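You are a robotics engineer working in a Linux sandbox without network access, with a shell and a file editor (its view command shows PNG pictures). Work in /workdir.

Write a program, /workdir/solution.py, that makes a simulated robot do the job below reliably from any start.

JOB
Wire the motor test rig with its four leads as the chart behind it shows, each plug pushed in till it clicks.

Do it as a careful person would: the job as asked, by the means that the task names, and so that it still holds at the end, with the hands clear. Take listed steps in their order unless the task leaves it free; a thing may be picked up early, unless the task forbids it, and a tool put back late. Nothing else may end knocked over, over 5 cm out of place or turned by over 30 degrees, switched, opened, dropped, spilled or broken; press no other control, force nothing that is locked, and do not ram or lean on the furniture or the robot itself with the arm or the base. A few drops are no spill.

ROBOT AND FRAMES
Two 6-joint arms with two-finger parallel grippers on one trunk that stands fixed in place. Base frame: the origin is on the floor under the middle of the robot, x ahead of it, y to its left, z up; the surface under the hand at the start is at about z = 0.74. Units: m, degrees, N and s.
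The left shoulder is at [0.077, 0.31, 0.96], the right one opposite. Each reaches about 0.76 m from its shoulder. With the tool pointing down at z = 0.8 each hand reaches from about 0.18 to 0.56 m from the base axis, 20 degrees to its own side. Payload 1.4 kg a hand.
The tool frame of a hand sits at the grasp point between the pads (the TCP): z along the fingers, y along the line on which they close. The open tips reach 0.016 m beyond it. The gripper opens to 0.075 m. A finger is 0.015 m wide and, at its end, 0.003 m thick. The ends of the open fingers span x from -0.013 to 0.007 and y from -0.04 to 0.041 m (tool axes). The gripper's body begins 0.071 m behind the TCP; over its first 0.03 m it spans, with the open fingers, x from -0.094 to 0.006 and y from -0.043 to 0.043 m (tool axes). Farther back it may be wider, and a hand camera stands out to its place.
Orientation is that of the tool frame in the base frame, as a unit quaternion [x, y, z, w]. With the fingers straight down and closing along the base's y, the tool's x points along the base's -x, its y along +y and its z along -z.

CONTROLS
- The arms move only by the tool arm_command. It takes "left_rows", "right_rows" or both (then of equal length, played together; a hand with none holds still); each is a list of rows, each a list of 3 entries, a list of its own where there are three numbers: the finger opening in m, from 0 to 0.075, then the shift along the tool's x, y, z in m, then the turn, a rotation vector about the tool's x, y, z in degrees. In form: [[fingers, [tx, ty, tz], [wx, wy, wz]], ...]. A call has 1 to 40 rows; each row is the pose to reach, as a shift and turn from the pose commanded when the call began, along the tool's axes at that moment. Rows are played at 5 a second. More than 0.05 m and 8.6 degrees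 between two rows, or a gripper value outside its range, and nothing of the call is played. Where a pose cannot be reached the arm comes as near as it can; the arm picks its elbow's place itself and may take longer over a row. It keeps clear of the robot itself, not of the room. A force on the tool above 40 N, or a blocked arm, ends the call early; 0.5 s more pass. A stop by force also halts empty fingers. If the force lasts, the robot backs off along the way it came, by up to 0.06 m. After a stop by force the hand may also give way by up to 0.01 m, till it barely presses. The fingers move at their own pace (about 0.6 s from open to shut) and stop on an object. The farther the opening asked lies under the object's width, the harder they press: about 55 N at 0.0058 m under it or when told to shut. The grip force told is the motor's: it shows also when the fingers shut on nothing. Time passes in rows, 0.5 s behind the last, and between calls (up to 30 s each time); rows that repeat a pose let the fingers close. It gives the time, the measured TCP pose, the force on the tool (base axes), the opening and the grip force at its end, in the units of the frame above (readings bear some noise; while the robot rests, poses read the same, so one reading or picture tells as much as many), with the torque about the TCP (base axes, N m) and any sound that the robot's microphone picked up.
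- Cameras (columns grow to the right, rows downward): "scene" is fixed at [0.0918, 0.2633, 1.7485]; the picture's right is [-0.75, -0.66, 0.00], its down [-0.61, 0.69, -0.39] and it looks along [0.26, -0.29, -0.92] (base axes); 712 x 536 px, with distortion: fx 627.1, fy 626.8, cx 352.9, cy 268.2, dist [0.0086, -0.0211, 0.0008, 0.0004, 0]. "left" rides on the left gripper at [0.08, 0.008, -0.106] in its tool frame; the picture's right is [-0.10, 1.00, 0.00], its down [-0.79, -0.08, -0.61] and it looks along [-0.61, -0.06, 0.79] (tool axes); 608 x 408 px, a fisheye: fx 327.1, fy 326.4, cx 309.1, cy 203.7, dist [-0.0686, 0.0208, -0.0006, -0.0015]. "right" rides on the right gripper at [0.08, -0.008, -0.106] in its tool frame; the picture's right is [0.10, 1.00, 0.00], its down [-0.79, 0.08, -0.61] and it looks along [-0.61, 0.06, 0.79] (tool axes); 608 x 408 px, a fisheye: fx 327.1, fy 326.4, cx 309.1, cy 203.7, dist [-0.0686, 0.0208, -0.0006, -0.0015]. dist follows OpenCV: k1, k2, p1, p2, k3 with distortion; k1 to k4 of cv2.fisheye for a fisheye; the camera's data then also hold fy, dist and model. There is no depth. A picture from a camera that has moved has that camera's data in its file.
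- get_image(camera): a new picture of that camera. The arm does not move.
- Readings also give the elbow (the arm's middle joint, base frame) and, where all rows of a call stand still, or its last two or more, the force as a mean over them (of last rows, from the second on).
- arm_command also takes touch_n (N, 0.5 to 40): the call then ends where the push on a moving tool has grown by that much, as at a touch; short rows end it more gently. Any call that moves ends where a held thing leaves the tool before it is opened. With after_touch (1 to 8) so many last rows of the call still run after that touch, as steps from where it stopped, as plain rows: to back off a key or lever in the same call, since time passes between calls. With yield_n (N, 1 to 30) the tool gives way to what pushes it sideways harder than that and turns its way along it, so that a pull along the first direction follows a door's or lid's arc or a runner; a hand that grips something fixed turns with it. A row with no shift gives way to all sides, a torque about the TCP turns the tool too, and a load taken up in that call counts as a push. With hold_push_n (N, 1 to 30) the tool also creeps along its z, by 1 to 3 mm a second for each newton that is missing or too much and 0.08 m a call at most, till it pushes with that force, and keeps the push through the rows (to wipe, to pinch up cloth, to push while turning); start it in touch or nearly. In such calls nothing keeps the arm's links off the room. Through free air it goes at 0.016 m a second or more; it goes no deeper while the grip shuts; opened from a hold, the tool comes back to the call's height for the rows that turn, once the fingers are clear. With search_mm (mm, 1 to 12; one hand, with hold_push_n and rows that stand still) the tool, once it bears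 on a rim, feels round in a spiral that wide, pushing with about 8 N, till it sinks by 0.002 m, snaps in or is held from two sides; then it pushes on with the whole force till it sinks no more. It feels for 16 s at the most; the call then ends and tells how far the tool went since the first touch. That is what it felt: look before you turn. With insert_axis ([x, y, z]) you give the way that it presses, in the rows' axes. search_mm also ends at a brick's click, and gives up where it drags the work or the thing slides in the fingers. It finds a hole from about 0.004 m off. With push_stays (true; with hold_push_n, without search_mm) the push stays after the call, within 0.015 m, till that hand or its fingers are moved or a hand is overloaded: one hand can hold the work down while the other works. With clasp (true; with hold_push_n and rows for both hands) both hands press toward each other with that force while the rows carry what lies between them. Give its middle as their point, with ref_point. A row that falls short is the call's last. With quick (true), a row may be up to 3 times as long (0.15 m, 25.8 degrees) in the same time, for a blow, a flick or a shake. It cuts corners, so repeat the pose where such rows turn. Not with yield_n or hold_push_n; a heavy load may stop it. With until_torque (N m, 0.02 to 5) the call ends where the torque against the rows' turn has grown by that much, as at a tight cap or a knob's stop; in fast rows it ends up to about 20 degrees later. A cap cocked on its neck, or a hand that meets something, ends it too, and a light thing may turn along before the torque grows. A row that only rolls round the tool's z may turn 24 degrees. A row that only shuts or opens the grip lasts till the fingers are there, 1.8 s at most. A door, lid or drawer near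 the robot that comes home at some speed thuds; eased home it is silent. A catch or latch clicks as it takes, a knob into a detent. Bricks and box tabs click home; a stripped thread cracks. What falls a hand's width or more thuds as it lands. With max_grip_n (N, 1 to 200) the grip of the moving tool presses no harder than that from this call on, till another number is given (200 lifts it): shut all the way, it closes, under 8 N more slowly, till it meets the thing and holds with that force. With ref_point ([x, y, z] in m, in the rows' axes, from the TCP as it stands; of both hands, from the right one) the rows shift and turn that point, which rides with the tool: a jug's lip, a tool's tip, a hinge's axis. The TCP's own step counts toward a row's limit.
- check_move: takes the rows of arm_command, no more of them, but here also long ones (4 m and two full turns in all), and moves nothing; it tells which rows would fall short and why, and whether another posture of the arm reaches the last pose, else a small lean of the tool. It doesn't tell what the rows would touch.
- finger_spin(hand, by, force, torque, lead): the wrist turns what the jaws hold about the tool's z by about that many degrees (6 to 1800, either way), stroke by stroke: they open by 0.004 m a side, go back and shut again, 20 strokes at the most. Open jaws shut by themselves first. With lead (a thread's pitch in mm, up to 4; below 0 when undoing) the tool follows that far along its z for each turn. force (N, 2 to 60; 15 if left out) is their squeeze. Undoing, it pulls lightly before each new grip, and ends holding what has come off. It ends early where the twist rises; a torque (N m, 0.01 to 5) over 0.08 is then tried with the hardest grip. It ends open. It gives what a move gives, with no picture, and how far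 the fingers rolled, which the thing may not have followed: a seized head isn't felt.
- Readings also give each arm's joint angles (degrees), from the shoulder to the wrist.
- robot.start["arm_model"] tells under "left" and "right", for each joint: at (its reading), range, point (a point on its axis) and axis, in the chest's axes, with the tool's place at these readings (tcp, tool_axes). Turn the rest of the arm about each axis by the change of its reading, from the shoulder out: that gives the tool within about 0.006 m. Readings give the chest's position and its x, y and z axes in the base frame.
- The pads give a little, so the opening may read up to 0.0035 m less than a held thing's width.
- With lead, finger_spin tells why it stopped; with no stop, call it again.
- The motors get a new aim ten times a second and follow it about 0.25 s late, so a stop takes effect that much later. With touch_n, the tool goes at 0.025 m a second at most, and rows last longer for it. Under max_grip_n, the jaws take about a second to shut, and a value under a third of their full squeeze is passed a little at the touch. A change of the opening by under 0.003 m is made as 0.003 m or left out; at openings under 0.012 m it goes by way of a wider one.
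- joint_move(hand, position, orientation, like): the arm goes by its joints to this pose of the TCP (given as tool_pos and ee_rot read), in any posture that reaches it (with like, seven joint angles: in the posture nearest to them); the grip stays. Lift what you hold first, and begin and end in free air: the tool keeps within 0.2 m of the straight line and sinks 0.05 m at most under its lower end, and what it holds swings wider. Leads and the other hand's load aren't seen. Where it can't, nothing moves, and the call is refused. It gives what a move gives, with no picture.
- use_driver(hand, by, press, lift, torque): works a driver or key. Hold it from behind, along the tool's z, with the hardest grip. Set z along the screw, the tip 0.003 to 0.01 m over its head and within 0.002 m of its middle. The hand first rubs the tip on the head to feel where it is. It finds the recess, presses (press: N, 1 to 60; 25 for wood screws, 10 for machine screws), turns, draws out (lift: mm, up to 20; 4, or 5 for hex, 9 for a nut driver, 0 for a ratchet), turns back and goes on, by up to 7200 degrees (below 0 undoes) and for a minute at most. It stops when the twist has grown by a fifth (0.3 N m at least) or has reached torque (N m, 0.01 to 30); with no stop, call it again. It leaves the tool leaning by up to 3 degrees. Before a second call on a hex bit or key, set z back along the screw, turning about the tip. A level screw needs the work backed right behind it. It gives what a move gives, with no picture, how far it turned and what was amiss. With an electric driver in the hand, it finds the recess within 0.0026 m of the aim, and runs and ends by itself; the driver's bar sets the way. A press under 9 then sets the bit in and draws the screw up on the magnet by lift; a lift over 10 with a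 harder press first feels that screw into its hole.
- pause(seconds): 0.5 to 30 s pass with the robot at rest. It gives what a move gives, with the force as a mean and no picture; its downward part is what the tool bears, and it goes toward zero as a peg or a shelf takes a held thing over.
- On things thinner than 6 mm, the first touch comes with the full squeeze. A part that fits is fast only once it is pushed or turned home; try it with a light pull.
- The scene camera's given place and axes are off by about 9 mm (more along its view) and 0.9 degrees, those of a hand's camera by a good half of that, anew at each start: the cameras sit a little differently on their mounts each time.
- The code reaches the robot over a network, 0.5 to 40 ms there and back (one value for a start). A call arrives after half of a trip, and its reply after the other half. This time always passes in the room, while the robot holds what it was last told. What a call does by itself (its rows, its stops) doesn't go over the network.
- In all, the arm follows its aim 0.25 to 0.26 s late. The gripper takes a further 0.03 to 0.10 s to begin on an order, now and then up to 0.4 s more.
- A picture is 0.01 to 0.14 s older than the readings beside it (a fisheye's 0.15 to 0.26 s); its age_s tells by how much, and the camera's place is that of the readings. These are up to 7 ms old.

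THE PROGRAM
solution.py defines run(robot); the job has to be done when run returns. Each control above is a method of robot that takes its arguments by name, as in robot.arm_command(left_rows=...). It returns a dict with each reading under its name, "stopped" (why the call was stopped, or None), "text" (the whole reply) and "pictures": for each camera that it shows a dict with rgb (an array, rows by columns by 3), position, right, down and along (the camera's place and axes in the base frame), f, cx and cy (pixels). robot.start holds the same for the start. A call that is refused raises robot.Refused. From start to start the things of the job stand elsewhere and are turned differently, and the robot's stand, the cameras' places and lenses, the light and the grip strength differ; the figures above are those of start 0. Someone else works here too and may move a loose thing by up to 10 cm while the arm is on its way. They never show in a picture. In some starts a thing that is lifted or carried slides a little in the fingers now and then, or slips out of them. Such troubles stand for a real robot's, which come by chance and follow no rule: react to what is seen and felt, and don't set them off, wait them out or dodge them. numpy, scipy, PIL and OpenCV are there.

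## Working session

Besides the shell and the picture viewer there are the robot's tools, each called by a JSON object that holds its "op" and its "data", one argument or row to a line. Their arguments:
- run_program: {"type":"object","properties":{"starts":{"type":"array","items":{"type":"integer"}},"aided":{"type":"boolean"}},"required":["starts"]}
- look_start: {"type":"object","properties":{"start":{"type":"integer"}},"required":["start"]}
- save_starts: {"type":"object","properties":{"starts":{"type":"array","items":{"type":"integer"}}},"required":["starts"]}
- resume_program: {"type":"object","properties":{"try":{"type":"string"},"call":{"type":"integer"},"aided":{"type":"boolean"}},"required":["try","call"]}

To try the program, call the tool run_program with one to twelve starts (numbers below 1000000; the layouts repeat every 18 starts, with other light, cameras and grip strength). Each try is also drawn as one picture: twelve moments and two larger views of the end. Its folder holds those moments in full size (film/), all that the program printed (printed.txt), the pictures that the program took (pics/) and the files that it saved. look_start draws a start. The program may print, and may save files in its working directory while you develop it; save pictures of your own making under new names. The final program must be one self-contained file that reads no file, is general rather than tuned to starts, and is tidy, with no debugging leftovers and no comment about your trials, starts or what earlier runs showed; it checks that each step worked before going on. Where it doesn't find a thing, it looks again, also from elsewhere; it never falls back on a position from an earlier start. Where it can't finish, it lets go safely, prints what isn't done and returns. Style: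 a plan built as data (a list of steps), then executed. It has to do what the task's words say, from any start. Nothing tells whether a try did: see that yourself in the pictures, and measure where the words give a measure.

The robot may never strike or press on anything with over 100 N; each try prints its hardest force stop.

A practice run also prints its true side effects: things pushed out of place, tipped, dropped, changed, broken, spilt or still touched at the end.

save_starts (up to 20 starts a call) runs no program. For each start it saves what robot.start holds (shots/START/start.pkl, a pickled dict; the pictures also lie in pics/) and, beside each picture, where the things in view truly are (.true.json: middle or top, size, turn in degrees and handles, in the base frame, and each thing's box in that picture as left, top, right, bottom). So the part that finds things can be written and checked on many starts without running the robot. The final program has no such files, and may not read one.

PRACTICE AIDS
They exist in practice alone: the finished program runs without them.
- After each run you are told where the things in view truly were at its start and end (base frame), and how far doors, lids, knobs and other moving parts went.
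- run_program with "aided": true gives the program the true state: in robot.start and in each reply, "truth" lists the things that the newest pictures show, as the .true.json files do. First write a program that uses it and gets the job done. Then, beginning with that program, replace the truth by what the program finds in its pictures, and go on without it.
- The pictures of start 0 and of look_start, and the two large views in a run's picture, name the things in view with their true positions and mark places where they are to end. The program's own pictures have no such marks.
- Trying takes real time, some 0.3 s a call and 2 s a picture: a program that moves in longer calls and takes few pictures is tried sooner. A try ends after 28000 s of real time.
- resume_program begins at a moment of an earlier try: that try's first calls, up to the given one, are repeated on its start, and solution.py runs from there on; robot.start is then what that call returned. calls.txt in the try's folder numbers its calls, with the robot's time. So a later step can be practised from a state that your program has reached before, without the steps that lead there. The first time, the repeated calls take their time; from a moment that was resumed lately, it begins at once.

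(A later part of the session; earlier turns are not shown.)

```bash
cd /workdir/dev; cat p3_solids.py p4_plugs.py
```

```text
# ---------------------------------------------------------------- solids and their outlines

class Solid:
    """A convex body: the hull of its corners, grown all round by `rounding`."""

    def __init__(self, corners, rounding=0.0):
        self.corners, self.rounding = np.array(corners, float), rounding
        hull = ConvexHull(self.corners)
        self.planes = np.unique(hull.equations.round(6), axis=0)
        edges = [(np.delete(hull.simplices[face], k), hull.equations[[face, other]])
                 for face, others in enumerate(hull.neighbors) for k, other in enumerate(others)
                 if face < other and hull.equations[face, :3] @ hull.equations[other, :3] < 0.99999]
        self.ends = self.corners[np.array([ends for ends, _ in edges])]
        self.sides = np.array([sides for _, sides in edges])

    def hides(self, eye, points, margin=0.0):
        """Which points the body, grown by a margin, covers when seen from the eye."""
        height = self.planes[:, :3] @ eye + self.planes[:, 3] - margin - self.rounding
        rate = (points - eye) @ self.planes[:, :3].T
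        crossing = -height / np.where(np.abs(rate) < 1e-12, 1e-12, rate)
        return np.where(rate < 0, crossing, 0).max(-1) < np.where(rate >= 0, crossing, 1).min(-1)

    def edges(self, eye, spacing):
        """Points along the edges that show: where, which way the edge runs, and whether it is part of the outline."""
        facing = self.sides[..., :3] @ eye + self.sides[..., 3] > 0
        sharp = (self.sides[:, 0, :3] * self.sides[:, 1, :3]).sum(1) < 0.5
        outline = facing[:, 0] != facing[:, 1]
        rows = []
        for index in np.flatnonzero(outline | facing.all(1) & sharp):
            (a, b), ridge = self.ends[index], unit(self.sides[index, :, :3].sum(0))
            if np.cross(a - eye, b - a) @ ridge < 0:
                a, b = b, a
            out = self.rounding * (unit(np.cross(a - eye, b - a)) if outline[index] else ridge)
            count = max(1, round(np.linalg.norm(b - a) / spacing))
            rows += [np.r_[a + out + (b - a) * (k + 0.5) / count, unit(b - a), outline[index]] for k in range(count)]
        rows = np.array(rows)
        return rows[:, :3], rows[:, 3:6], rows[:, 6] > 0

    def cover(self, view, place):
        """The body's outline in a picture, as a polygon; `place` is its pose in the camera's axes."""
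        along = np.linspace(0, 1, 6)[:, None, None]
        pixels = view.pixels(apply(place, self.ends[:, 0] * along + self.ends[:, 1] * (1 - along)))
        return cv2.convexHull(np.rint(pixels.reshape(-1, 2)).astype(np.int32))


def block(xs, ys, zs, rounding=0.0):
    xs, ys, zs = np.array([xs, ys, zs]) + [rounding, -rounding]
    return Solid([(x, y, z) for x in xs for y in ys for z in zs], rounding)


def rod(sections, rounding=0.0):
    """A round body along x, from its core's radius at several places."""
    angles = np.radians(np.arange(0, 360, 15))
    return Solid([(x, r * np.cos(a), r * np.sin(a)) for x, r in sections for a in angles], rounding)


def edge_normals(view, place, points, tangents):
    """Pixels of edge points, and the edges' outward directions there."""
    pixels = view.pixels(apply(place, points))
    along = unit(view.pixels(apply(place, points + 1e-4 * tangents)) - pixels)
    return pixels, np.c_[-along[:, 1], along[:, 0]]


def edge_offsets(view, pixels, normals, reach, liking):
    """How far out along its normal each edge really lies, and how clear it is. `liking` rates inner and outer colours."""
    steps = np.arange(-reach - 1.5, reach + 1.6, 0.5)
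    profile = sample(view.rgb, pixels[:, None] + normals[:, None] * steps[:, None])
    inner, outer = profile[:, :-6], profile[:, 6:]
    change = outer - inner
    steepness = ((profile[:, 4:-2] - profile[:, 2:-4]) * unit(change)).sum(-1)
    clarity = steepness * liking(inner, outer)
    best = (clarity * np.exp(-0.5 * (steps[3:-3] / reach) ** 2)).argmax(1)
    row = np.arange(len(pixels))
    rises = (np.diff(profile[row[:, None], best[:, None] + np.arange(7)], axis=1) * change[row, best, None]).sum(-1)
    rises = np.maximum(rises, 0) ** 2 + 1e-9
    return steps[3 + best] + rises @ np.arange(-1.25, 1.3, 0.5) / rises.sum(1), clarity[row, best]


def showing_edges(parts, eye, spacing):
    """The edge points of these bodies that none of the others hides, with the number of the body they belong to."""
    found = []
    for index, part in enumerate(parts):
        points, tangents, outline = part.edges(eye, spacing)
        shows = ~np.any([other.hides(eye, points, 2e-4) for other in parts if other is not part], axis=0)
        found.append((points[shows], tangents[shows], outline[shows], np.full(shows.sum(), index)))
    return [np.concatenate(column) for column in zip(*found)]


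# ---------------------------------------------------------------- the hand

# A finger's cross-sections from tip to root, in tool axes with its pad at y = 0: z, the inner and outer y of the
# face toward the camera, and the x and y of the far edge.
FINGER = [(0.016, 0.0, 0.00266, -0.0047, 0.0), (0.002, 0.0, 0.0052, -0.0175, 0.0),
          (-0.011, 0.0009, 0.0075, -0.0294, 0.0009), (-0.049, 0.004, 0.0234, -0.067, 0.004),
          (-0.066, 0.005, 0.0245, -0.085, 0.005)]
FINGER_BACK = 0.0065
RAIL = ((-0.094, 0.007), (-0.038, 0.038), (-0.100, -0.0635))


@lru_cache(64)
def gripper(opening):
    """The pieces of the two fingers at this opening, and the rail they ride on."""
    rings = [np.array([(FINGER_BACK, inner, z), (FINGER_BACK, outer, z), (x, y, z), (x, y + 0.001, z)])
             for z, inner, outer, x, y in FINGER]
    return [Solid((np.r_[a, b] + [0, opening / 2, 0]) * [1, side, 1])
            for a, b in zip(rings, rings[1:]) for side in (1, -1)] + [block(*RAIL)]


def hand_mask(view, mount, opening):
    mask = np.zeros(view.grey.shape, np.uint8)
    for part in gripper(round(opening, 4)):
        cv2.fillConvexPoly(mask, part.cover(view, inverse(mount)), 1)
    return cv2.dilate(mask, np.ones((3, 3))) > 0


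def find_mount(view, guess, cover, opening):
    """The camera's pose in the tool frame, from the outline of the fingers: pose, covariance, share that agrees."""
    points, tangents, outline, _ = showing_edges(gripper(round(opening, 4)), guess[:3, 3], 0.001)
    use = outline & (points[:, 2] > -0.045)
    points, tangents = points[use], tangents[use]
    normals = edge_normals(view, inverse(guess), points, tangents)[1]
    light = np.log(cv2.GaussianBlur(view.grey, (0, 0), 1.5) + 12)

    def costs(shifts):
        pixels = view.project(points[::2] - shifts[:, None], guess)
        inner, outer = sample(light, pixels - 2.5 * normals[::2]), sample(light, pixels + 2.5 * normals[::2])
        return -np.clip(outer - inner, -0.5, 0.5).mean(1)

    def darker_inside(inner, outer):
        return inner.mean(-1) < 0.7 * outer.mean(-1)

    step = np.r_[0, 0, 0, search(costs, cover[3:, 3:], 0.001, rounds=25)[0]]
    for reach in (4, 2, 2):
        pixels, normals = edge_normals(view, inverse(nudged(guess, step)), points, tangents)
        offsets, clarity = edge_offsets(view, pixels, normals, reach, darker_inside)
        found, weight = pixels + normals * offsets[:, None], (clarity > 6)[:, None] / 1.5

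        def misfit(step):
            return ((view.project(points, nudged(guess, step)) - found) * normals).sum(1, keepdims=True) * weight

        step, rest = fit(misfit, step, cover, 0.15 * reach)
    return nudged(guess, step), rest, np.mean((clarity > 6) & (np.abs(offsets) < 1))


# ---------------------------------------------------------------- the plugs
# Plug frame: the origin on the axis where the nose leaves the body, x along the nose, z across the flat side.

@dataclass(frozen=True)
class Kind:
    """A kind of lead: the tones of its plugs and cord, the size of body and nose, and how round their edges are."""
    name: str
    tone: tuple
    cord_tone: tuple
    round: bool
    body: tuple
    nose: tuple
    rounding: tuple


RED = Kind("red", (0.21, -1.08), (0.92, -0.09), False, (0.028, 0.021, 0.0108), (0.010, 0.018, 0.0078), (0.001, 0.0007))
BLUE = Kind("blue", (-0.56, 0.53), (-0.42, 0.41), True, (0.028, 0.012, 0.012), (0.014, 0.0035, 0.0035), (0.0005, 0.0015))
BLACK = Kind("black", (0.67, -0.90), None, False, (0.028, 0.021, 0.0108), (0.010, 0.018, 0.006), (0.001, 0.0007))
KINDS = (RED, BLUE, BLACK)
SLEEVE = 0.008
EDGE_NOISE = 1.2
LYING_DOUBT = spread((4, 4, 6), (0.005, 0.005, 0.003))


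@lru_cache(None)
def plug_parts(kind):
    """Body, nose and the cord's sleeve."""
    (length, width, height), (nose, nose_width, nose_height), (body_round, nose_round) = kind.body, kind.nose, kind.rounding
    sleeve = rod([(-length, 0.004), (-length - SLEEVE, 0.003)])
    if kind.round:
        return [rod([(x, width / 2 - body_round) for x in (body_round - length, -body_round)], body_round),
                rod([(x, nose_width / 2 - nose_round) for x in (0, nose - nose_round)], nose_round), sleeve]
    return [block((-length, 0), (-width / 2, width / 2), (-height / 2, height / 2), body_round),
            block((-0.002, nose), (-nose_width / 2, nose_width / 2), (-nose_height / 2, nose_height / 2), nose_round), sleeve]


def likeness(rgb, tone):
    return np.exp(-((tones(rgb)[..., :2] - np.float32(tone)) ** 2).sum(-1) / 0.33 ** 2)


def plug_edges(view, camera, kind, place, hand):
    """The edges of a plug that the camera can see. `hand` is None, or the opening of the fingers that hold it."""
    points, tangents, outline, part = showing_edges(plug_parts(kind), apply(inverse(place), camera[:3, 3]), 0.001)
    pixels = view.project(apply(place, points), camera)
    use = (part < 2) & outline
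    if hand is None:
        use &= view.shows(pixels)
    else:
        use &= ~np.any([piece.hides(camera[:3, 3], apply(place, points), -0.0003)
                        for piece in gripper(round(hand, 4))[:4]], axis=0)
    return points[use], tangents[use], outline[use], (part[use] == 1) & kind.round


def rough_plug(view, camera, kind, guess, cover, hand=None):
    """Search round the guess for the pose at which the plug's outline parts its colour from the rest."""
    points, tangents, outline, metal = plug_edges(view, camera, kind, guess, hand)
    points, tangents = points[outline & ~metal], tangents[outline & ~metal]
    if len(points) < 10:
        return guess
    image = cv2.GaussianBlur(likeness(view.rgb, kind.tone), (0, 0), 1.2)
    normals = edge_normals(view, inverse(camera) @ guess, points, tangents)[1]

    def costs(steps):
        turned = np.einsum("nij,pj->npi", Rotation.from_rotvec(steps[:, :3]).as_matrix() @ guess[:3, :3], points)
        pixels = view.project(turned + guess[:3, 3] + steps[:, None, 3:], camera)
        return (sample(image, pixels + 2 * normals) - sample(image, pixels - 2 * normals)).mean(1)

    return nudged(guess, search(costs, cover, 0.002, 400, 25)[0])


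def plug_evidence(view, camera, kind, place, reach, hand):
    """The plug's edge points, the pixels where they are found, the edges' normals and how much each one counts."""
    points, tangents, outline, metal = plug_edges(view, camera, kind, place, hand)
    if not len(points):
        return points, np.zeros((0, 2)), np.zeros((0, 2)), np.zeros(0)
    pixels, normals = edge_normals(view, inverse(camera) @ place, points, tangents)
    density = np.linalg.norm(view.project(apply(place, points + 0.001 * tangents), camera) - pixels, axis=1)

    def liking(inner, outer):
        inside, outside = likeness(inner, kind.tone) ** 0.5, likeness(outer, kind.tone)
        return np.where(metal[:, None], 0, inside * np.where(outline[:, None], 1 - 0.6 * outside, outside))

    offsets, clarity = edge_offsets(view, pixels, normals, reach, liking)
    return points, pixels + normals * offsets[:, None], normals, np.clip(clarity / 8 - 0.3, 0, 1) * np.sqrt(density / 2.5)


def fine_plug(view, camera, kind, guess, cover, place, hand=None):
    """Refine `place` on the plug's edges: pose, covariance, and the share of the edges that are where they should be.

    Blur makes a plug look a little larger or smaller than it is; that is a seventh unknown, in pixels.
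    """
    for reach in (4, 2, 2):
        points, found, normals, weight = plug_evidence(view, camera, kind, place, reach, hand)
        if weight.sum() < 5:
            return guess, cover, 0.0

        def errors(step):
            pixels = view.project(apply(nudged(guess, step[:6]), points), camera)
            return ((pixels - found) * normals).sum(1, keepdims=True) + step[6]

        step, rest = fit(lambda step: errors(step) * weight[:, None] / EDGE_NOISE, np.r_[difference(place, guess), 0],
                         block_diag(cover, 0.4 ** 2), 0.18 * reach / EDGE_NOISE)
        place = nudged(guess, step[:6])
    return place, rest[:6, :6], float(np.mean((weight > 0.15) & (np.abs(errors(step)[:, 0]) < 0.8)))


def silhouette(view, parts, place, grow=0):
    mask = np.zeros(view.grey.shape, np.uint8)
    for part in parts:
        cv2.fillConvexPoly(mask, part.cover(view, inverse(view.pose) @ place), 1)
    return cv2.dilate(mask, np.ones((2 * grow + 1, 2 * grow + 1))) > 0


def cord_likeness(view, kind):
    """How much each pixel looks like this kind's cord; a black one is whatever is dull and much darker than around."""
    if kind.cord_tone:
        return likeness(view.rgb, kind.cord_tone)
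    around = cv2.medianBlur(np.clip(view.grey, 0, 255).astype(np.uint8), 25) + 12.0
    dark = np.clip(2.5 * np.log(around / (view.grey + 12)) - 0.7, 0, 1)
    return (dark * likeness(view.rgb, (0, 0)) ** 0.5).astype(np.float32)


def lying(kind, x, y, heading):
    """The pose of a plug that lies flat on the table with the middle of its body at this place."""
    return pose(turn("z", heading), (x, y, kind.body[2] / 2)) @ pose(None, (kind.body[0] / 2, 0, 0))


def best_lying(view, kind, colour, cord, spots):
    """Of all headings and these pixels for its middle, the one that fits a plug best: score and pose."""
    middle = view.on_level(spots.mean(axis=0), kind.body[2] / 2)[0]
    shifts = (spots - view.project(middle))[:, None]
    tail = np.outer(np.arange(-0.052, -0.037, 0.002), (1, 0, 0))
    best = (0.0, None)
    for heading in range(0, 360, 12):
        place = lying(kind, *middle[:2], heading)
        points, tangents, outline, part = showing_edges(plug_parts(kind), apply(inverse(place), view.pose[:3, 3]), 0.003)
        use = outline & (part <= (0 if kind.round else 1))
        pixels, normals = edge_normals(view, inverse(view.pose) @ place, points[use], tangents[use])
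        inner, outer = (sample(colour, pixels + way * 1.8 * normals + shifts) for way in (-1, 1))
        scores = (inner - 0.6 * outer).mean(1) + 0.25 * sample(cord, view.project(apply(place, tail)) + shifts).mean(1)
        if scores.max() > best[0]:
            found = view.on_level(spots[scores.argmax()], kind.body[2] / 2)[0]
            best = (scores.max(), lying(kind, *found[:2], heading))
    return best


def find_plugs(view, kind, region):
    """The plugs of a kind that lie in this region of a placed picture: score, pose and covariance, best first."""
    colour = np.minimum(1.5 * likeness(view.rgb, kind.tone), 1) * region
    cord = cv2.dilate(cord_likeness(view, kind), np.ones((3, 3)))
    found = []
    while len(found) < 6:
        depth = cv2.distanceTransform((colour > 0.5).astype(np.uint8), cv2.DIST_L2, 3)
        _, deepest, _, peak = cv2.minMaxLoc(depth)
        if deepest < 2.8:
            break
        blobs = cv2.connectedComponents((depth > 0.55 * deepest).astype(np.uint8))[1]
        blob = blobs == blobs[peak[::-1]]
        spots = np.argwhere(blob)[:, ::-1].astype(float)
        score, place = best_lying(view, kind, colour, cord, spots[::1 + len(spots) // 500])
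        if score > 0.5:
            place, doubt, _ = fine_plug(view, view.pose, kind, place, LYING_DOUBT, place)
            found.append((score, place, doubt))
            blob = silhouette(view, plug_parts(kind), place, 1)
        colour[blob] = 0
        colour[peak[::-1]] = 0
    return sorted(found, key=lambda hit: -hit[0])
```

```bash
cd /workdir/dev; cat p5_kin.py p5_zconsts.py p6_arm.py p7_table.py
```

```text
# ---------------------------------------------------------------- the arms

class Chain:
    """An arm's kinematics over its six joints, in the base frame; angles in degrees."""

    def __init__(self, model, chest):
        self.moving = [i for i, axis in enumerate(model["axis"]) if np.linalg.norm(axis) > 0.5]
        self.rest = np.array(model["at"])[self.moving]
        self.limits = np.array(model["range"])[self.moving]
        self.points = apply(chest, model["point"])[self.moving]
        axes = np.array(model["axis"])[self.moving] @ chest[:3, :3].T
        self.axes = axes / np.linalg.norm(axes, axis=1, keepdims=True)
        tool_axes = Rotation.from_matrix(np.array(model["tool_axes"]).T).as_matrix()
        self.tool = chest @ pose(tool_axes, model["tcp"])

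    def forward(self, angles):
        """The tool's pose, and how it turns and shifts with each joint (per degree)."""
        frame, axes, points = np.eye(4), [], []
        for point, axis, angle in zip(self.points, self.axes, np.radians(angles - self.rest)):
            axes.append(frame[:3, :3] @ axis)
            points.append(apply(frame, point))
            rotation = rotation_of(axis * angle)
            frame = frame @ pose(rotation, point - rotation @ point)
        tool = frame @ self.tool
        return tool, np.radians(np.c_[axes, np.cross(axes, tool[:3, 3] - points)].T)

    def solve(self, goal, start):
        """Joint angles within their ranges that come nearest to the goal, and whether they reach it."""
        angles, weight = np.array(start, float), np.array([0.2, 0.2, 0.2, 1, 1, 1])
        for _ in range(40):
            tool, slopes = self.forward(angles)
            error, slopes = difference(goal, tool) * weight, slopes * weight[:, None]
            if np.linalg.norm(error) < 2e-5:
                return angles, True
            step = np.linalg.solve(slopes.T @ slopes + 1e-9 * np.eye(6), slopes.T @ error)
            angles = np.clip(angles + step / max(1, np.abs(step).max() / 15), *self.limits.T)
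        return angles, False


# Where the rig is first looked for, and how far off joints (degrees), rig and camera mount (radians, metres) may be.
BENCH = np.array([0.50, -0.02, 0.74])
DOUBTS = np.r_[1.5, 1.5, 1.5, 2.0, 2.0, 2.0, np.radians([0.3, 0.3, 1.5]), 0.03, 0.05, 0.004,
               np.radians([0.35, 0.35, 0.35]), 0.005, 0.005, 0.005]
STIFFNESS = np.radians([80, 80, 80, 10, 10, 10])  # N m a degree
EASY_POSTURE = np.array([-20.0, 35, 100, 30, 90, 0])
JOINT_MARGINS = np.array([4, 4, 16, 3, 4, 3])


class Friction:
    """How far each joint rests from its command: at `centre - band` after turning forward, `centre + band` after back."""

    def __init__(self):
        self.values = np.c_[np.zeros(6), [0.35, 1.4, 1.1, 0.8, 0.7, 0.85]]
        self.cover = np.array([np.diag([doubt, doubt]) ** 2 for doubt in (0.1, 0.4, 0.3, 0.2, 0.15, 0.15)])

    def lead(self, ways):
        """How far the command has to run ahead of joints that turn these ways."""
        return ways * self.values[:, 1] - self.values[:, 0]

    def learn(self, travel, ways, lead, sliding):
        drift = np.minimum(0.04 * np.sqrt(travel) + 0.03, 0.3) * np.array([0.3, 1, 1, 0.5, 0.4, 0.4])
        self.cover += drift[:, None, None] ** 2 * np.diag([0.3, 1.0])
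        surprise = lead - self.lead(ways)
        for j in np.flatnonzero(sliding | (ways * surprise > 0)):
            slopes = np.array([-1.0, ways[j]])
            gain = self.cover[j] @ slopes / (slopes @ self.cover[j] @ slopes + 0.02 ** 2)
            self.values[j] += gain * surprise[j]
            self.cover[j] -= np.outer(gain, slopes @ self.cover[j])
        self.values[:, 1] = np.clip(self.values[:, 1], 0.1, 3.0)

    def forget_centre(self):
        self.values[:, 0] = 0
        self.cover[:, 0, 0] += 1.0


class Setback(Exception):
    """Something didn't go as planned; the step is begun again from a new look."""


class Arm:
    """One arm with its camera. Poses are true ones in the rig frame, as far as the pictures have taught them.

    `errors` holds what is being learnt: the joints' offsets, the rig's place, the camera's place on the hand, and
    the place of the plug that the hand is about to take.
    """

    def __init__(self, robot, side):
        self.robot, self.side, self.outward = robot, side, 1 if side == "left" else -1
        start = robot.start
        self.chain = Chain(start["arm_model"][side], pose(np.array(start["chest axes"]).T, start["chest position"]))
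        self.heard = ""
        self.read(start)
        self.command, self.grip, self.seen_at = self.angles, min(self.opening, 0.075), self.angles
        self.friction = Friction()
        view = View(start["pictures"][side])
        self.nominal_mount = inverse(self.chain.forward(self.angles)[0]) @ view.reported
        self.errors, self.cover = np.zeros(24), block_diag(np.diag(DOUBTS ** 2), LYING_DOUBT)
        self.watched, self.knows_rig = np.eye(4), False
        self.find_fingers(view)

    def read(self, reply):
        tool = pose(Rotation.from_quat(reply[self.side + "_ee_rot"]).as_matrix(), reply[self.side + "_tool_pos"])
        self.angles = self.chain.solve(tool, np.array(reply[self.side + "_joint angles"])[self.chain.moving])[0]
        self.opening = reply[self.side + "_opening"]
        self.heard += str(reply.get("heard") or "")

    # ---- where things are

    def rig(self, errors):
        return nudged(pose(None, BENCH), errors[6:12])

    def tool_for(self, errors):
        return inverse(self.rig(errors)) @ self.chain.forward(self.angles + errors[:6])[0]

    def mount_for(self, errors):
        return nudged(self.nominal_mount, errors[12:18])

    def camera_for(self, errors):
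        return self.tool_for(errors) @ self.mount_for(errors)

    def plug_for(self, errors):
        return nudged(self.watched, errors[18:])

    @property
    def tool(self):
        return self.tool_for(self.errors)

    @property
    def mount(self):
        return self.mount_for(self.errors)

    def angles_for(self, goal, near):
        return self.chain.solve(self.rig(self.errors) @ goal, near + self.errors[:6])[0] - self.errors[:6]

    def strain(self, goal):
        """How awkward a pose is for this arm: 0 with room to spare in every joint, 1 or more where it is out of reach."""
        angles, reached = self.chain.solve(self.rig(self.errors) @ goal, EASY_POSTURE * [self.outward, 1, 1, 1, 1, 1])
        room = np.minimum(angles - self.chain.limits[:, 0], self.chain.limits[:, 1] - angles)
        return float(np.exp(1 - room / JOINT_MARGINS).max()) if reached else np.inf

    # ---- looking

    def learn(self, predict, measure):
        """Correct the errors by a pose that `measure(guess, covariance)` finds; it gives None where it finds none."""
        guess = predict(self.errors)
        slopes = np.array([difference(predict(self.errors + probe), guess) / 1e-4 for probe in 1e-4 * np.eye(24)]).T
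        before = slopes @ self.cover @ slopes.T
        found = measure(guess, before)
        if found is None:
            return False
        gain = self.cover @ slopes.T @ np.linalg.inv(before)
        self.errors = self.errors + gain @ difference(found[0], guess)
        for _ in range(2):
            self.errors += gain @ difference(found[0], predict(self.errors))
        self.cover = self.cover - gain @ (before - found[1]) @ gain.T
        return True

    def find_fingers(self, view):
        def measure(guess, cover):
            mount, rest, share = find_mount(view, guess, cover, self.opening)
            return (mount, rest) if share > 0.45 else None
        return self.learn(self.mount_for, measure)

    def find_rig(self, view):
        def measure(guess, cover):
            if np.trace(cover[3:, 3:]) < 0.015 ** 2:
                camera, rest, view.marks = fine_camera(view, guess, cover, guess)
            if len(view.marks) < 5:
                camera, rest, view.marks = fine_camera(view, guess, cover, rough_camera(view, guess, cover))
            return (camera, rest) if len(view.marks) >= 3 else None
        return self.learn(self.camera_for, measure)

    def watch(self, place, doubt):
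        self.watched, self.errors[18:] = place, 0
        self.cover = block_diag(self.cover[:18, :18], doubt)

    def find_plug(self, view, kind):
        """Find the watched plug again. Seen from several heights it is placed in space, and it steadies the hand."""
        def measure(guess, cover):
            rough = rough_plug(view, np.eye(4), kind, guess, cover + spread(3, 0.002))
            place, rest, share = fine_plug(view, np.eye(4), kind, guess, cover, rough)
            note("_fit", share=share)
            return (place, rest) if share > 0.3 else None
        self.cover[18:, 18:] += spread(0.7, 0.0003)
        return self.learn(lambda errors: inverse(self.camera_for(errors)) @ self.plug_for(errors), measure)

    def look(self, fingers=False):
        """Take a picture and work out where it was taken from."""
        view = View(self.robot.get_image(camera=self.side)["pictures"][self.side])
        self.cover[:6, :6] += np.diag(0.04 ** 2 + 0.06 ** 2 * np.minimum(np.abs(self.angles - self.seen_at), 30))
        self.seen_at = self.angles
        if fingers:
            self.find_fingers(view)
        view.free &= ~hand_mask(view, self.mount, self.opening)
        self.find_rig(view)
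        view.pose = self.camera_for(self.errors)
        return view

    def forget_rig(self):
        self.errors[:12] = 0
        self.cover = block_diag(np.diag(DOUBTS[:12] ** 2), self.cover[12:, 12:])

    # ---- moving

    def send(self, commands):
        """Play joint commands as rows, cut short enough for the robot. Tells whether they ran to their end."""
        steps = []
        for last, command in zip([self.command] + commands, commands):
            step = difference(self.chain.forward(command)[0], self.chain.forward(last)[0])
            count = int(max(np.linalg.norm(step[3:]) / 0.044, np.degrees(np.linalg.norm(step[:3])) / 7.6)) + 1
            steps += list(np.linspace(last, command, count + 1)[1:])
        for first in range(0, len(steps), 40):
            origin = inverse(self.chain.forward(self.command)[0])
            shifts = [origin @ self.chain.forward(step)[0] for step in steps[first:first + 40]]
            rows = [[self.grip, shift[:3, 3].tolist(), Rotation.from_matrix(shift[:3, :3]).as_rotvec(degrees=True).tolist()]
                    for shift in shifts]
            reply = self.robot.arm_command(**{self.side + "_rows": rows})
            self.read(reply)
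            if reply["stopped"]:
                self.command = self.angles
                self.friction.forget_centre()
                return False
            self.command = steps[first:first + 40][-1]
        return True

    def play(self, track, rest=3, daring=1.0, free=True):
        """Take the joints along this track, with the command leading them as their friction asks."""
        start = self.angles
        lead, ways, turned_at, commands = self.command - start, np.zeros(6), start, []
        for before, after in zip([start] + track, track):
            new_ways = np.where(np.abs(after - before) > 0.02, np.sign(after - before), ways)
            turned_at, ways = np.where(new_ways != ways, before, turned_at), new_ways
            wanted = self.friction.lead(ways)
            lead = np.where(ways != 0, wanted - (1 - daring) * np.clip(wanted - lead, -2, 2) / 2, lead)
            commands.append(after + lead)
        if not self.send(commands + commands[-1:] * rest):
            raise Setback(f"the {self.side} arm was stopped")
        if free:
            self.friction.learn(np.abs(self.angles - start), ways, self.command - self.angles,
                                ways * (self.angles - turned_at) > 0.1)

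    def follow(self, goals, pace=0.03, **manner):
        """Move straight through these poses at `pace` metres a row."""
        track, here = [self.angles], self.tool
        for goal in goals:
            step = difference(goal, here)
            count = int(max(np.linalg.norm(step[3:]) / pace, np.degrees(np.linalg.norm(step[:3])) / 6)) + 1
            for part in np.arange(1, count + 1) / count:
                track.append(self.angles_for(nudged(here, part * step), track[-1]))
            here = goal
        self.play(track[1:], **manner)

    def travel(self, goal, level, pace=0.03):
        """Rise to this level, cross over and come down to the goal."""
        up, over = (shifted(place, z=max(0, level - place[2, 3])) for place in (self.tool, goal))
        self.follow([up, up, over, over, goal], pace)
        if distance(self.tool, goal) > 0.03:
            raise Setback(f"the {self.side} hand didn't get where it was sent")

    def settle(self, goal, within):
        """Top up a move till the hand rests at the goal."""
        for _ in range(3):
            if distance(self.tool, goal) > within:
                self.follow([goal], rest=2, daring=0.85)

    def dab(self, goal, free=False):
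        """Draw back and creep forward to the goal, every joint arriving from one side so that it comes to rest exactly."""
        end = self.angles_for(goal, self.angles)
        begin = self.angles_for(shifted(goal, x=-0.012), end)
        run_up = np.where(end >= begin, 1, -1) * np.maximum(0, 0.5 - np.abs(end - begin) / 2)
        clear = self.angles_for(shifted(self.tool, x=-0.006), self.angles)
        creep = [begin + (end - begin) * part - run_up * max(0, 1 - 2 * part) for part in np.linspace(0, 1, 9)]
        self.play([clear, clear, creep[0]] + creep, rest=1, free=free)
        note("_dab", side=self.side, begin=begin, end=end, got=self.angles, command=self.command, friction=self.friction.values.copy(), free=free)

    def pressing(self, goal, point, force):
        """The command under which the soft joints rest at the goal while `point` (tool axes) presses on the rig."""
        angles = self.angles_for(goal, self.angles)
        ways = np.clip((self.angles_for(shifted(goal, x=0.002), angles) - angles) / 0.05, -1, 1)
        tool, slopes = self.chain.forward(angles + self.errors[:6])
        push = force * self.rig(self.errors)[:3, 0]
        torques = np.degrees(slopes).T @ np.r_[np.cross(tool[:3, :3] @ point, push), push]
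        return angles + self.friction.lead(ways) + torques / STIFFNESS

    def push(self, goal, point, force):
        """Press toward the rig with this force for a moment, and ease off again."""
        light, firm = self.pressing(goal, point, 1.0), self.pressing(goal, point, force)
        self.send(list(np.linspace(light, firm, int(force / 5) + 2)) + [firm, firm, light, light])

    def fingers(self, opening):
        self.grip = opening
        self.send([self.command] * 4)


# ---------------------------------------------------------------- the table

CELL = 0.002
CORNER = np.array([-0.34, -0.34])
GRID = CORNER + CELL * np.stack(np.mgrid[:170, :340], axis=-1)

# What the hand keeps clear of, as ranges of x, y and z: the rig, its base, and whatever stands to the right of it.
FIXTURES = [((0.0, 0.2), (right, left), (0, top)) for left, right, top, _, _ in MODULES] + [
    ((-0.006, 0.2), (-0.262, 0.262), (0, 0.012)), ((0.025, 0.2), (-0.262, 0.262), (0, 0.13)),
    ((-0.24, 0.1), (-0.6, -0.308), (0, 0.02)), ((-0.24, 0.1), (-0.6, -0.318), (0, 0.062))]


def socket_pose(socket):
    return pose(None, (0, SOCKETS[socket], SOCKET_HEIGHT))


def cells(points):
    index = np.clip(np.rint((points[..., :2] - CORNER) / CELL).astype(int), 0, np.array(GRID.shape[:2]) - 1)
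    return index[..., 0], index[..., 1]


def clearances(blocked):
    """For each cell, how far away the nearest blocked one is."""
    return CELL * np.minimum(cv2.distanceTransform((~blocked).astype(np.uint8), cv2.DIST_L2, 5), 50)


@dataclass(eq=False)
class Plug:
    """A plug that isn't in a socket yet. It is `fresh` if it has been seen since the last thing was moved."""
    kind: Kind
    lead: str
    pose: np.ndarray = None
    doubt: np.ndarray = None
    fresh: bool = False

    def footprint(self):
        local = apply(inverse(self.pose), np.dstack([GRID, np.zeros(GRID.shape[:2])]))
        nose = (local[..., 0] > 0) & (local[..., 0] < self.kind.nose[0]) & (np.abs(local[..., 1]) < self.kind.nose[1] / 2)
        return nose | (np.abs(local[..., 0] + self.kind.body[0] / 2) < self.kind.body[0] / 2) & (
            np.abs(local[..., 1]) < self.kind.body[1] / 2)


class Table:
    """What is known of the loose plugs, the cords and the sockets that have been filled."""

    def __init__(self, leads):
        self.plugs = [Plug(kind, lead) for lead, kind in leads.items() for _ in range(2)]
        self.seated = {}
        self.cords = {kind: np.zeros(GRID.shape[:2], bool) for kind in KINDS}

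    def disturbed(self):
        for plug in self.plugs:
            plug.fresh = False

    def take_in(self, view):
        """Bring plugs and cords up to date from a picture taken from above."""
        floor = view.on_level(np.mgrid[:view.width, :view.height].T, 0.005).reshape(view.height, view.width, 3)
        region = (view.free & (floor[..., 0] < -0.008) & (floor[..., 0] > -0.33) & (np.abs(floor[..., 1]) < 0.31)
                  & (np.abs(floor[..., 1] - view.pose[1, 3]) < 0.25))
        for socket, kind in self.seated.items():
            region &= ~silhouette(view, plug_parts(kind), socket_pose(socket), 3)
        inner = cv2.erode(region.astype(np.uint8), np.ones((7, 7))) > 0
        bodies = np.zeros(region.shape, bool)
        for kind in KINDS:
            known = [plug for plug in self.plugs if plug.kind is kind]
            found = [hit[1:] for hit in find_plugs(view, kind, region)] if known else []
            self.match(known, [hit for hit in found if shows_whole(view, inner, kind, hit[0])],
                       lambda place: shows_whole(view, inner, kind, place))
            for place, _ in found:
                bodies |= silhouette(view, plug_parts(kind)[0 if kind.round else 2:], place, 2)
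        pixels = view.project(np.dstack([GRID, np.full(GRID.shape[:2], 0.003)]))
        seen = view.shows(pixels) & (sample(region.astype(np.float32), pixels) > 0.9)
        for kind in KINDS:
            self.cords[kind][seen] = sample(cord_likeness(view, kind) * ~bodies, pixels)[seen] > 0.4

    @staticmethod
    def match(known, found, in_sight):
        """Give each pose that was found to the plug that it most likely belongs to."""
        def cost(plug, place):
            if plug.pose is None:
                return 0.02 ** 2
            gap = distance(plug.pose, place)
            return gap ** 2 + (0 if gap < 0.02 or in_sight(plug.pose) else 0.1 ** 2)

        costs = np.array([[cost(plug, place) for place, _ in found] for plug in known]).reshape(len(known), len(found))
        for row, column in zip(*linear_sum_assignment(costs + 1e-6 * np.arange(len(found)))):
            (known[row].pose, known[row].doubt), known[row].fresh = found[column], True

    def pair_up(self, kind):
        """Sort the four plugs of two leads of one colour into pairs by following their cords; the left pair first."""
        plugs = [plug for plug in self.plugs if plug.kind is kind]
        toll = np.where(self.cords[kind], 0.01, 1.0)
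        index = np.arange(toll.size).reshape(toll.shape)
        a, b = np.r_[index[1:].ravel(), index[:, 1:].ravel()], np.r_[index[:-1].ravel(), index[:, :-1].ravel()]
        tails = [index[cells(apply(plug.pose, (-0.04, 0, 0)))] for plug in plugs]
        graph = csr_matrix((np.minimum(toll.flat[a], toll.flat[b]), (a, b)), shape=(toll.size, toll.size))
        gaps = dijkstra(graph, directed=False, indices=tails)[:, tails]
        pairs = min((((0, 1), (2, 3)), ((0, 2), (1, 3)), ((0, 3), (1, 2))), key=lambda two: gaps[two[0]] + gaps[two[1]])
        return sorted(([plugs[i] for i in pair] for pair in pairs), key=lambda pair: -sum(p.pose[1, 3] for p in pair))


def shows_whole(view, region, kind, place):
    """Whether both ends of a plug's body lie in this region of the picture."""
    pixels = view.project(apply(place, [[(0, 0, 0), (-kind.body[0], 0, 0)]]))
    return bool((view.shows(pixels) & (sample(region.astype(np.float32), pixels) > 0.5)).all())
```

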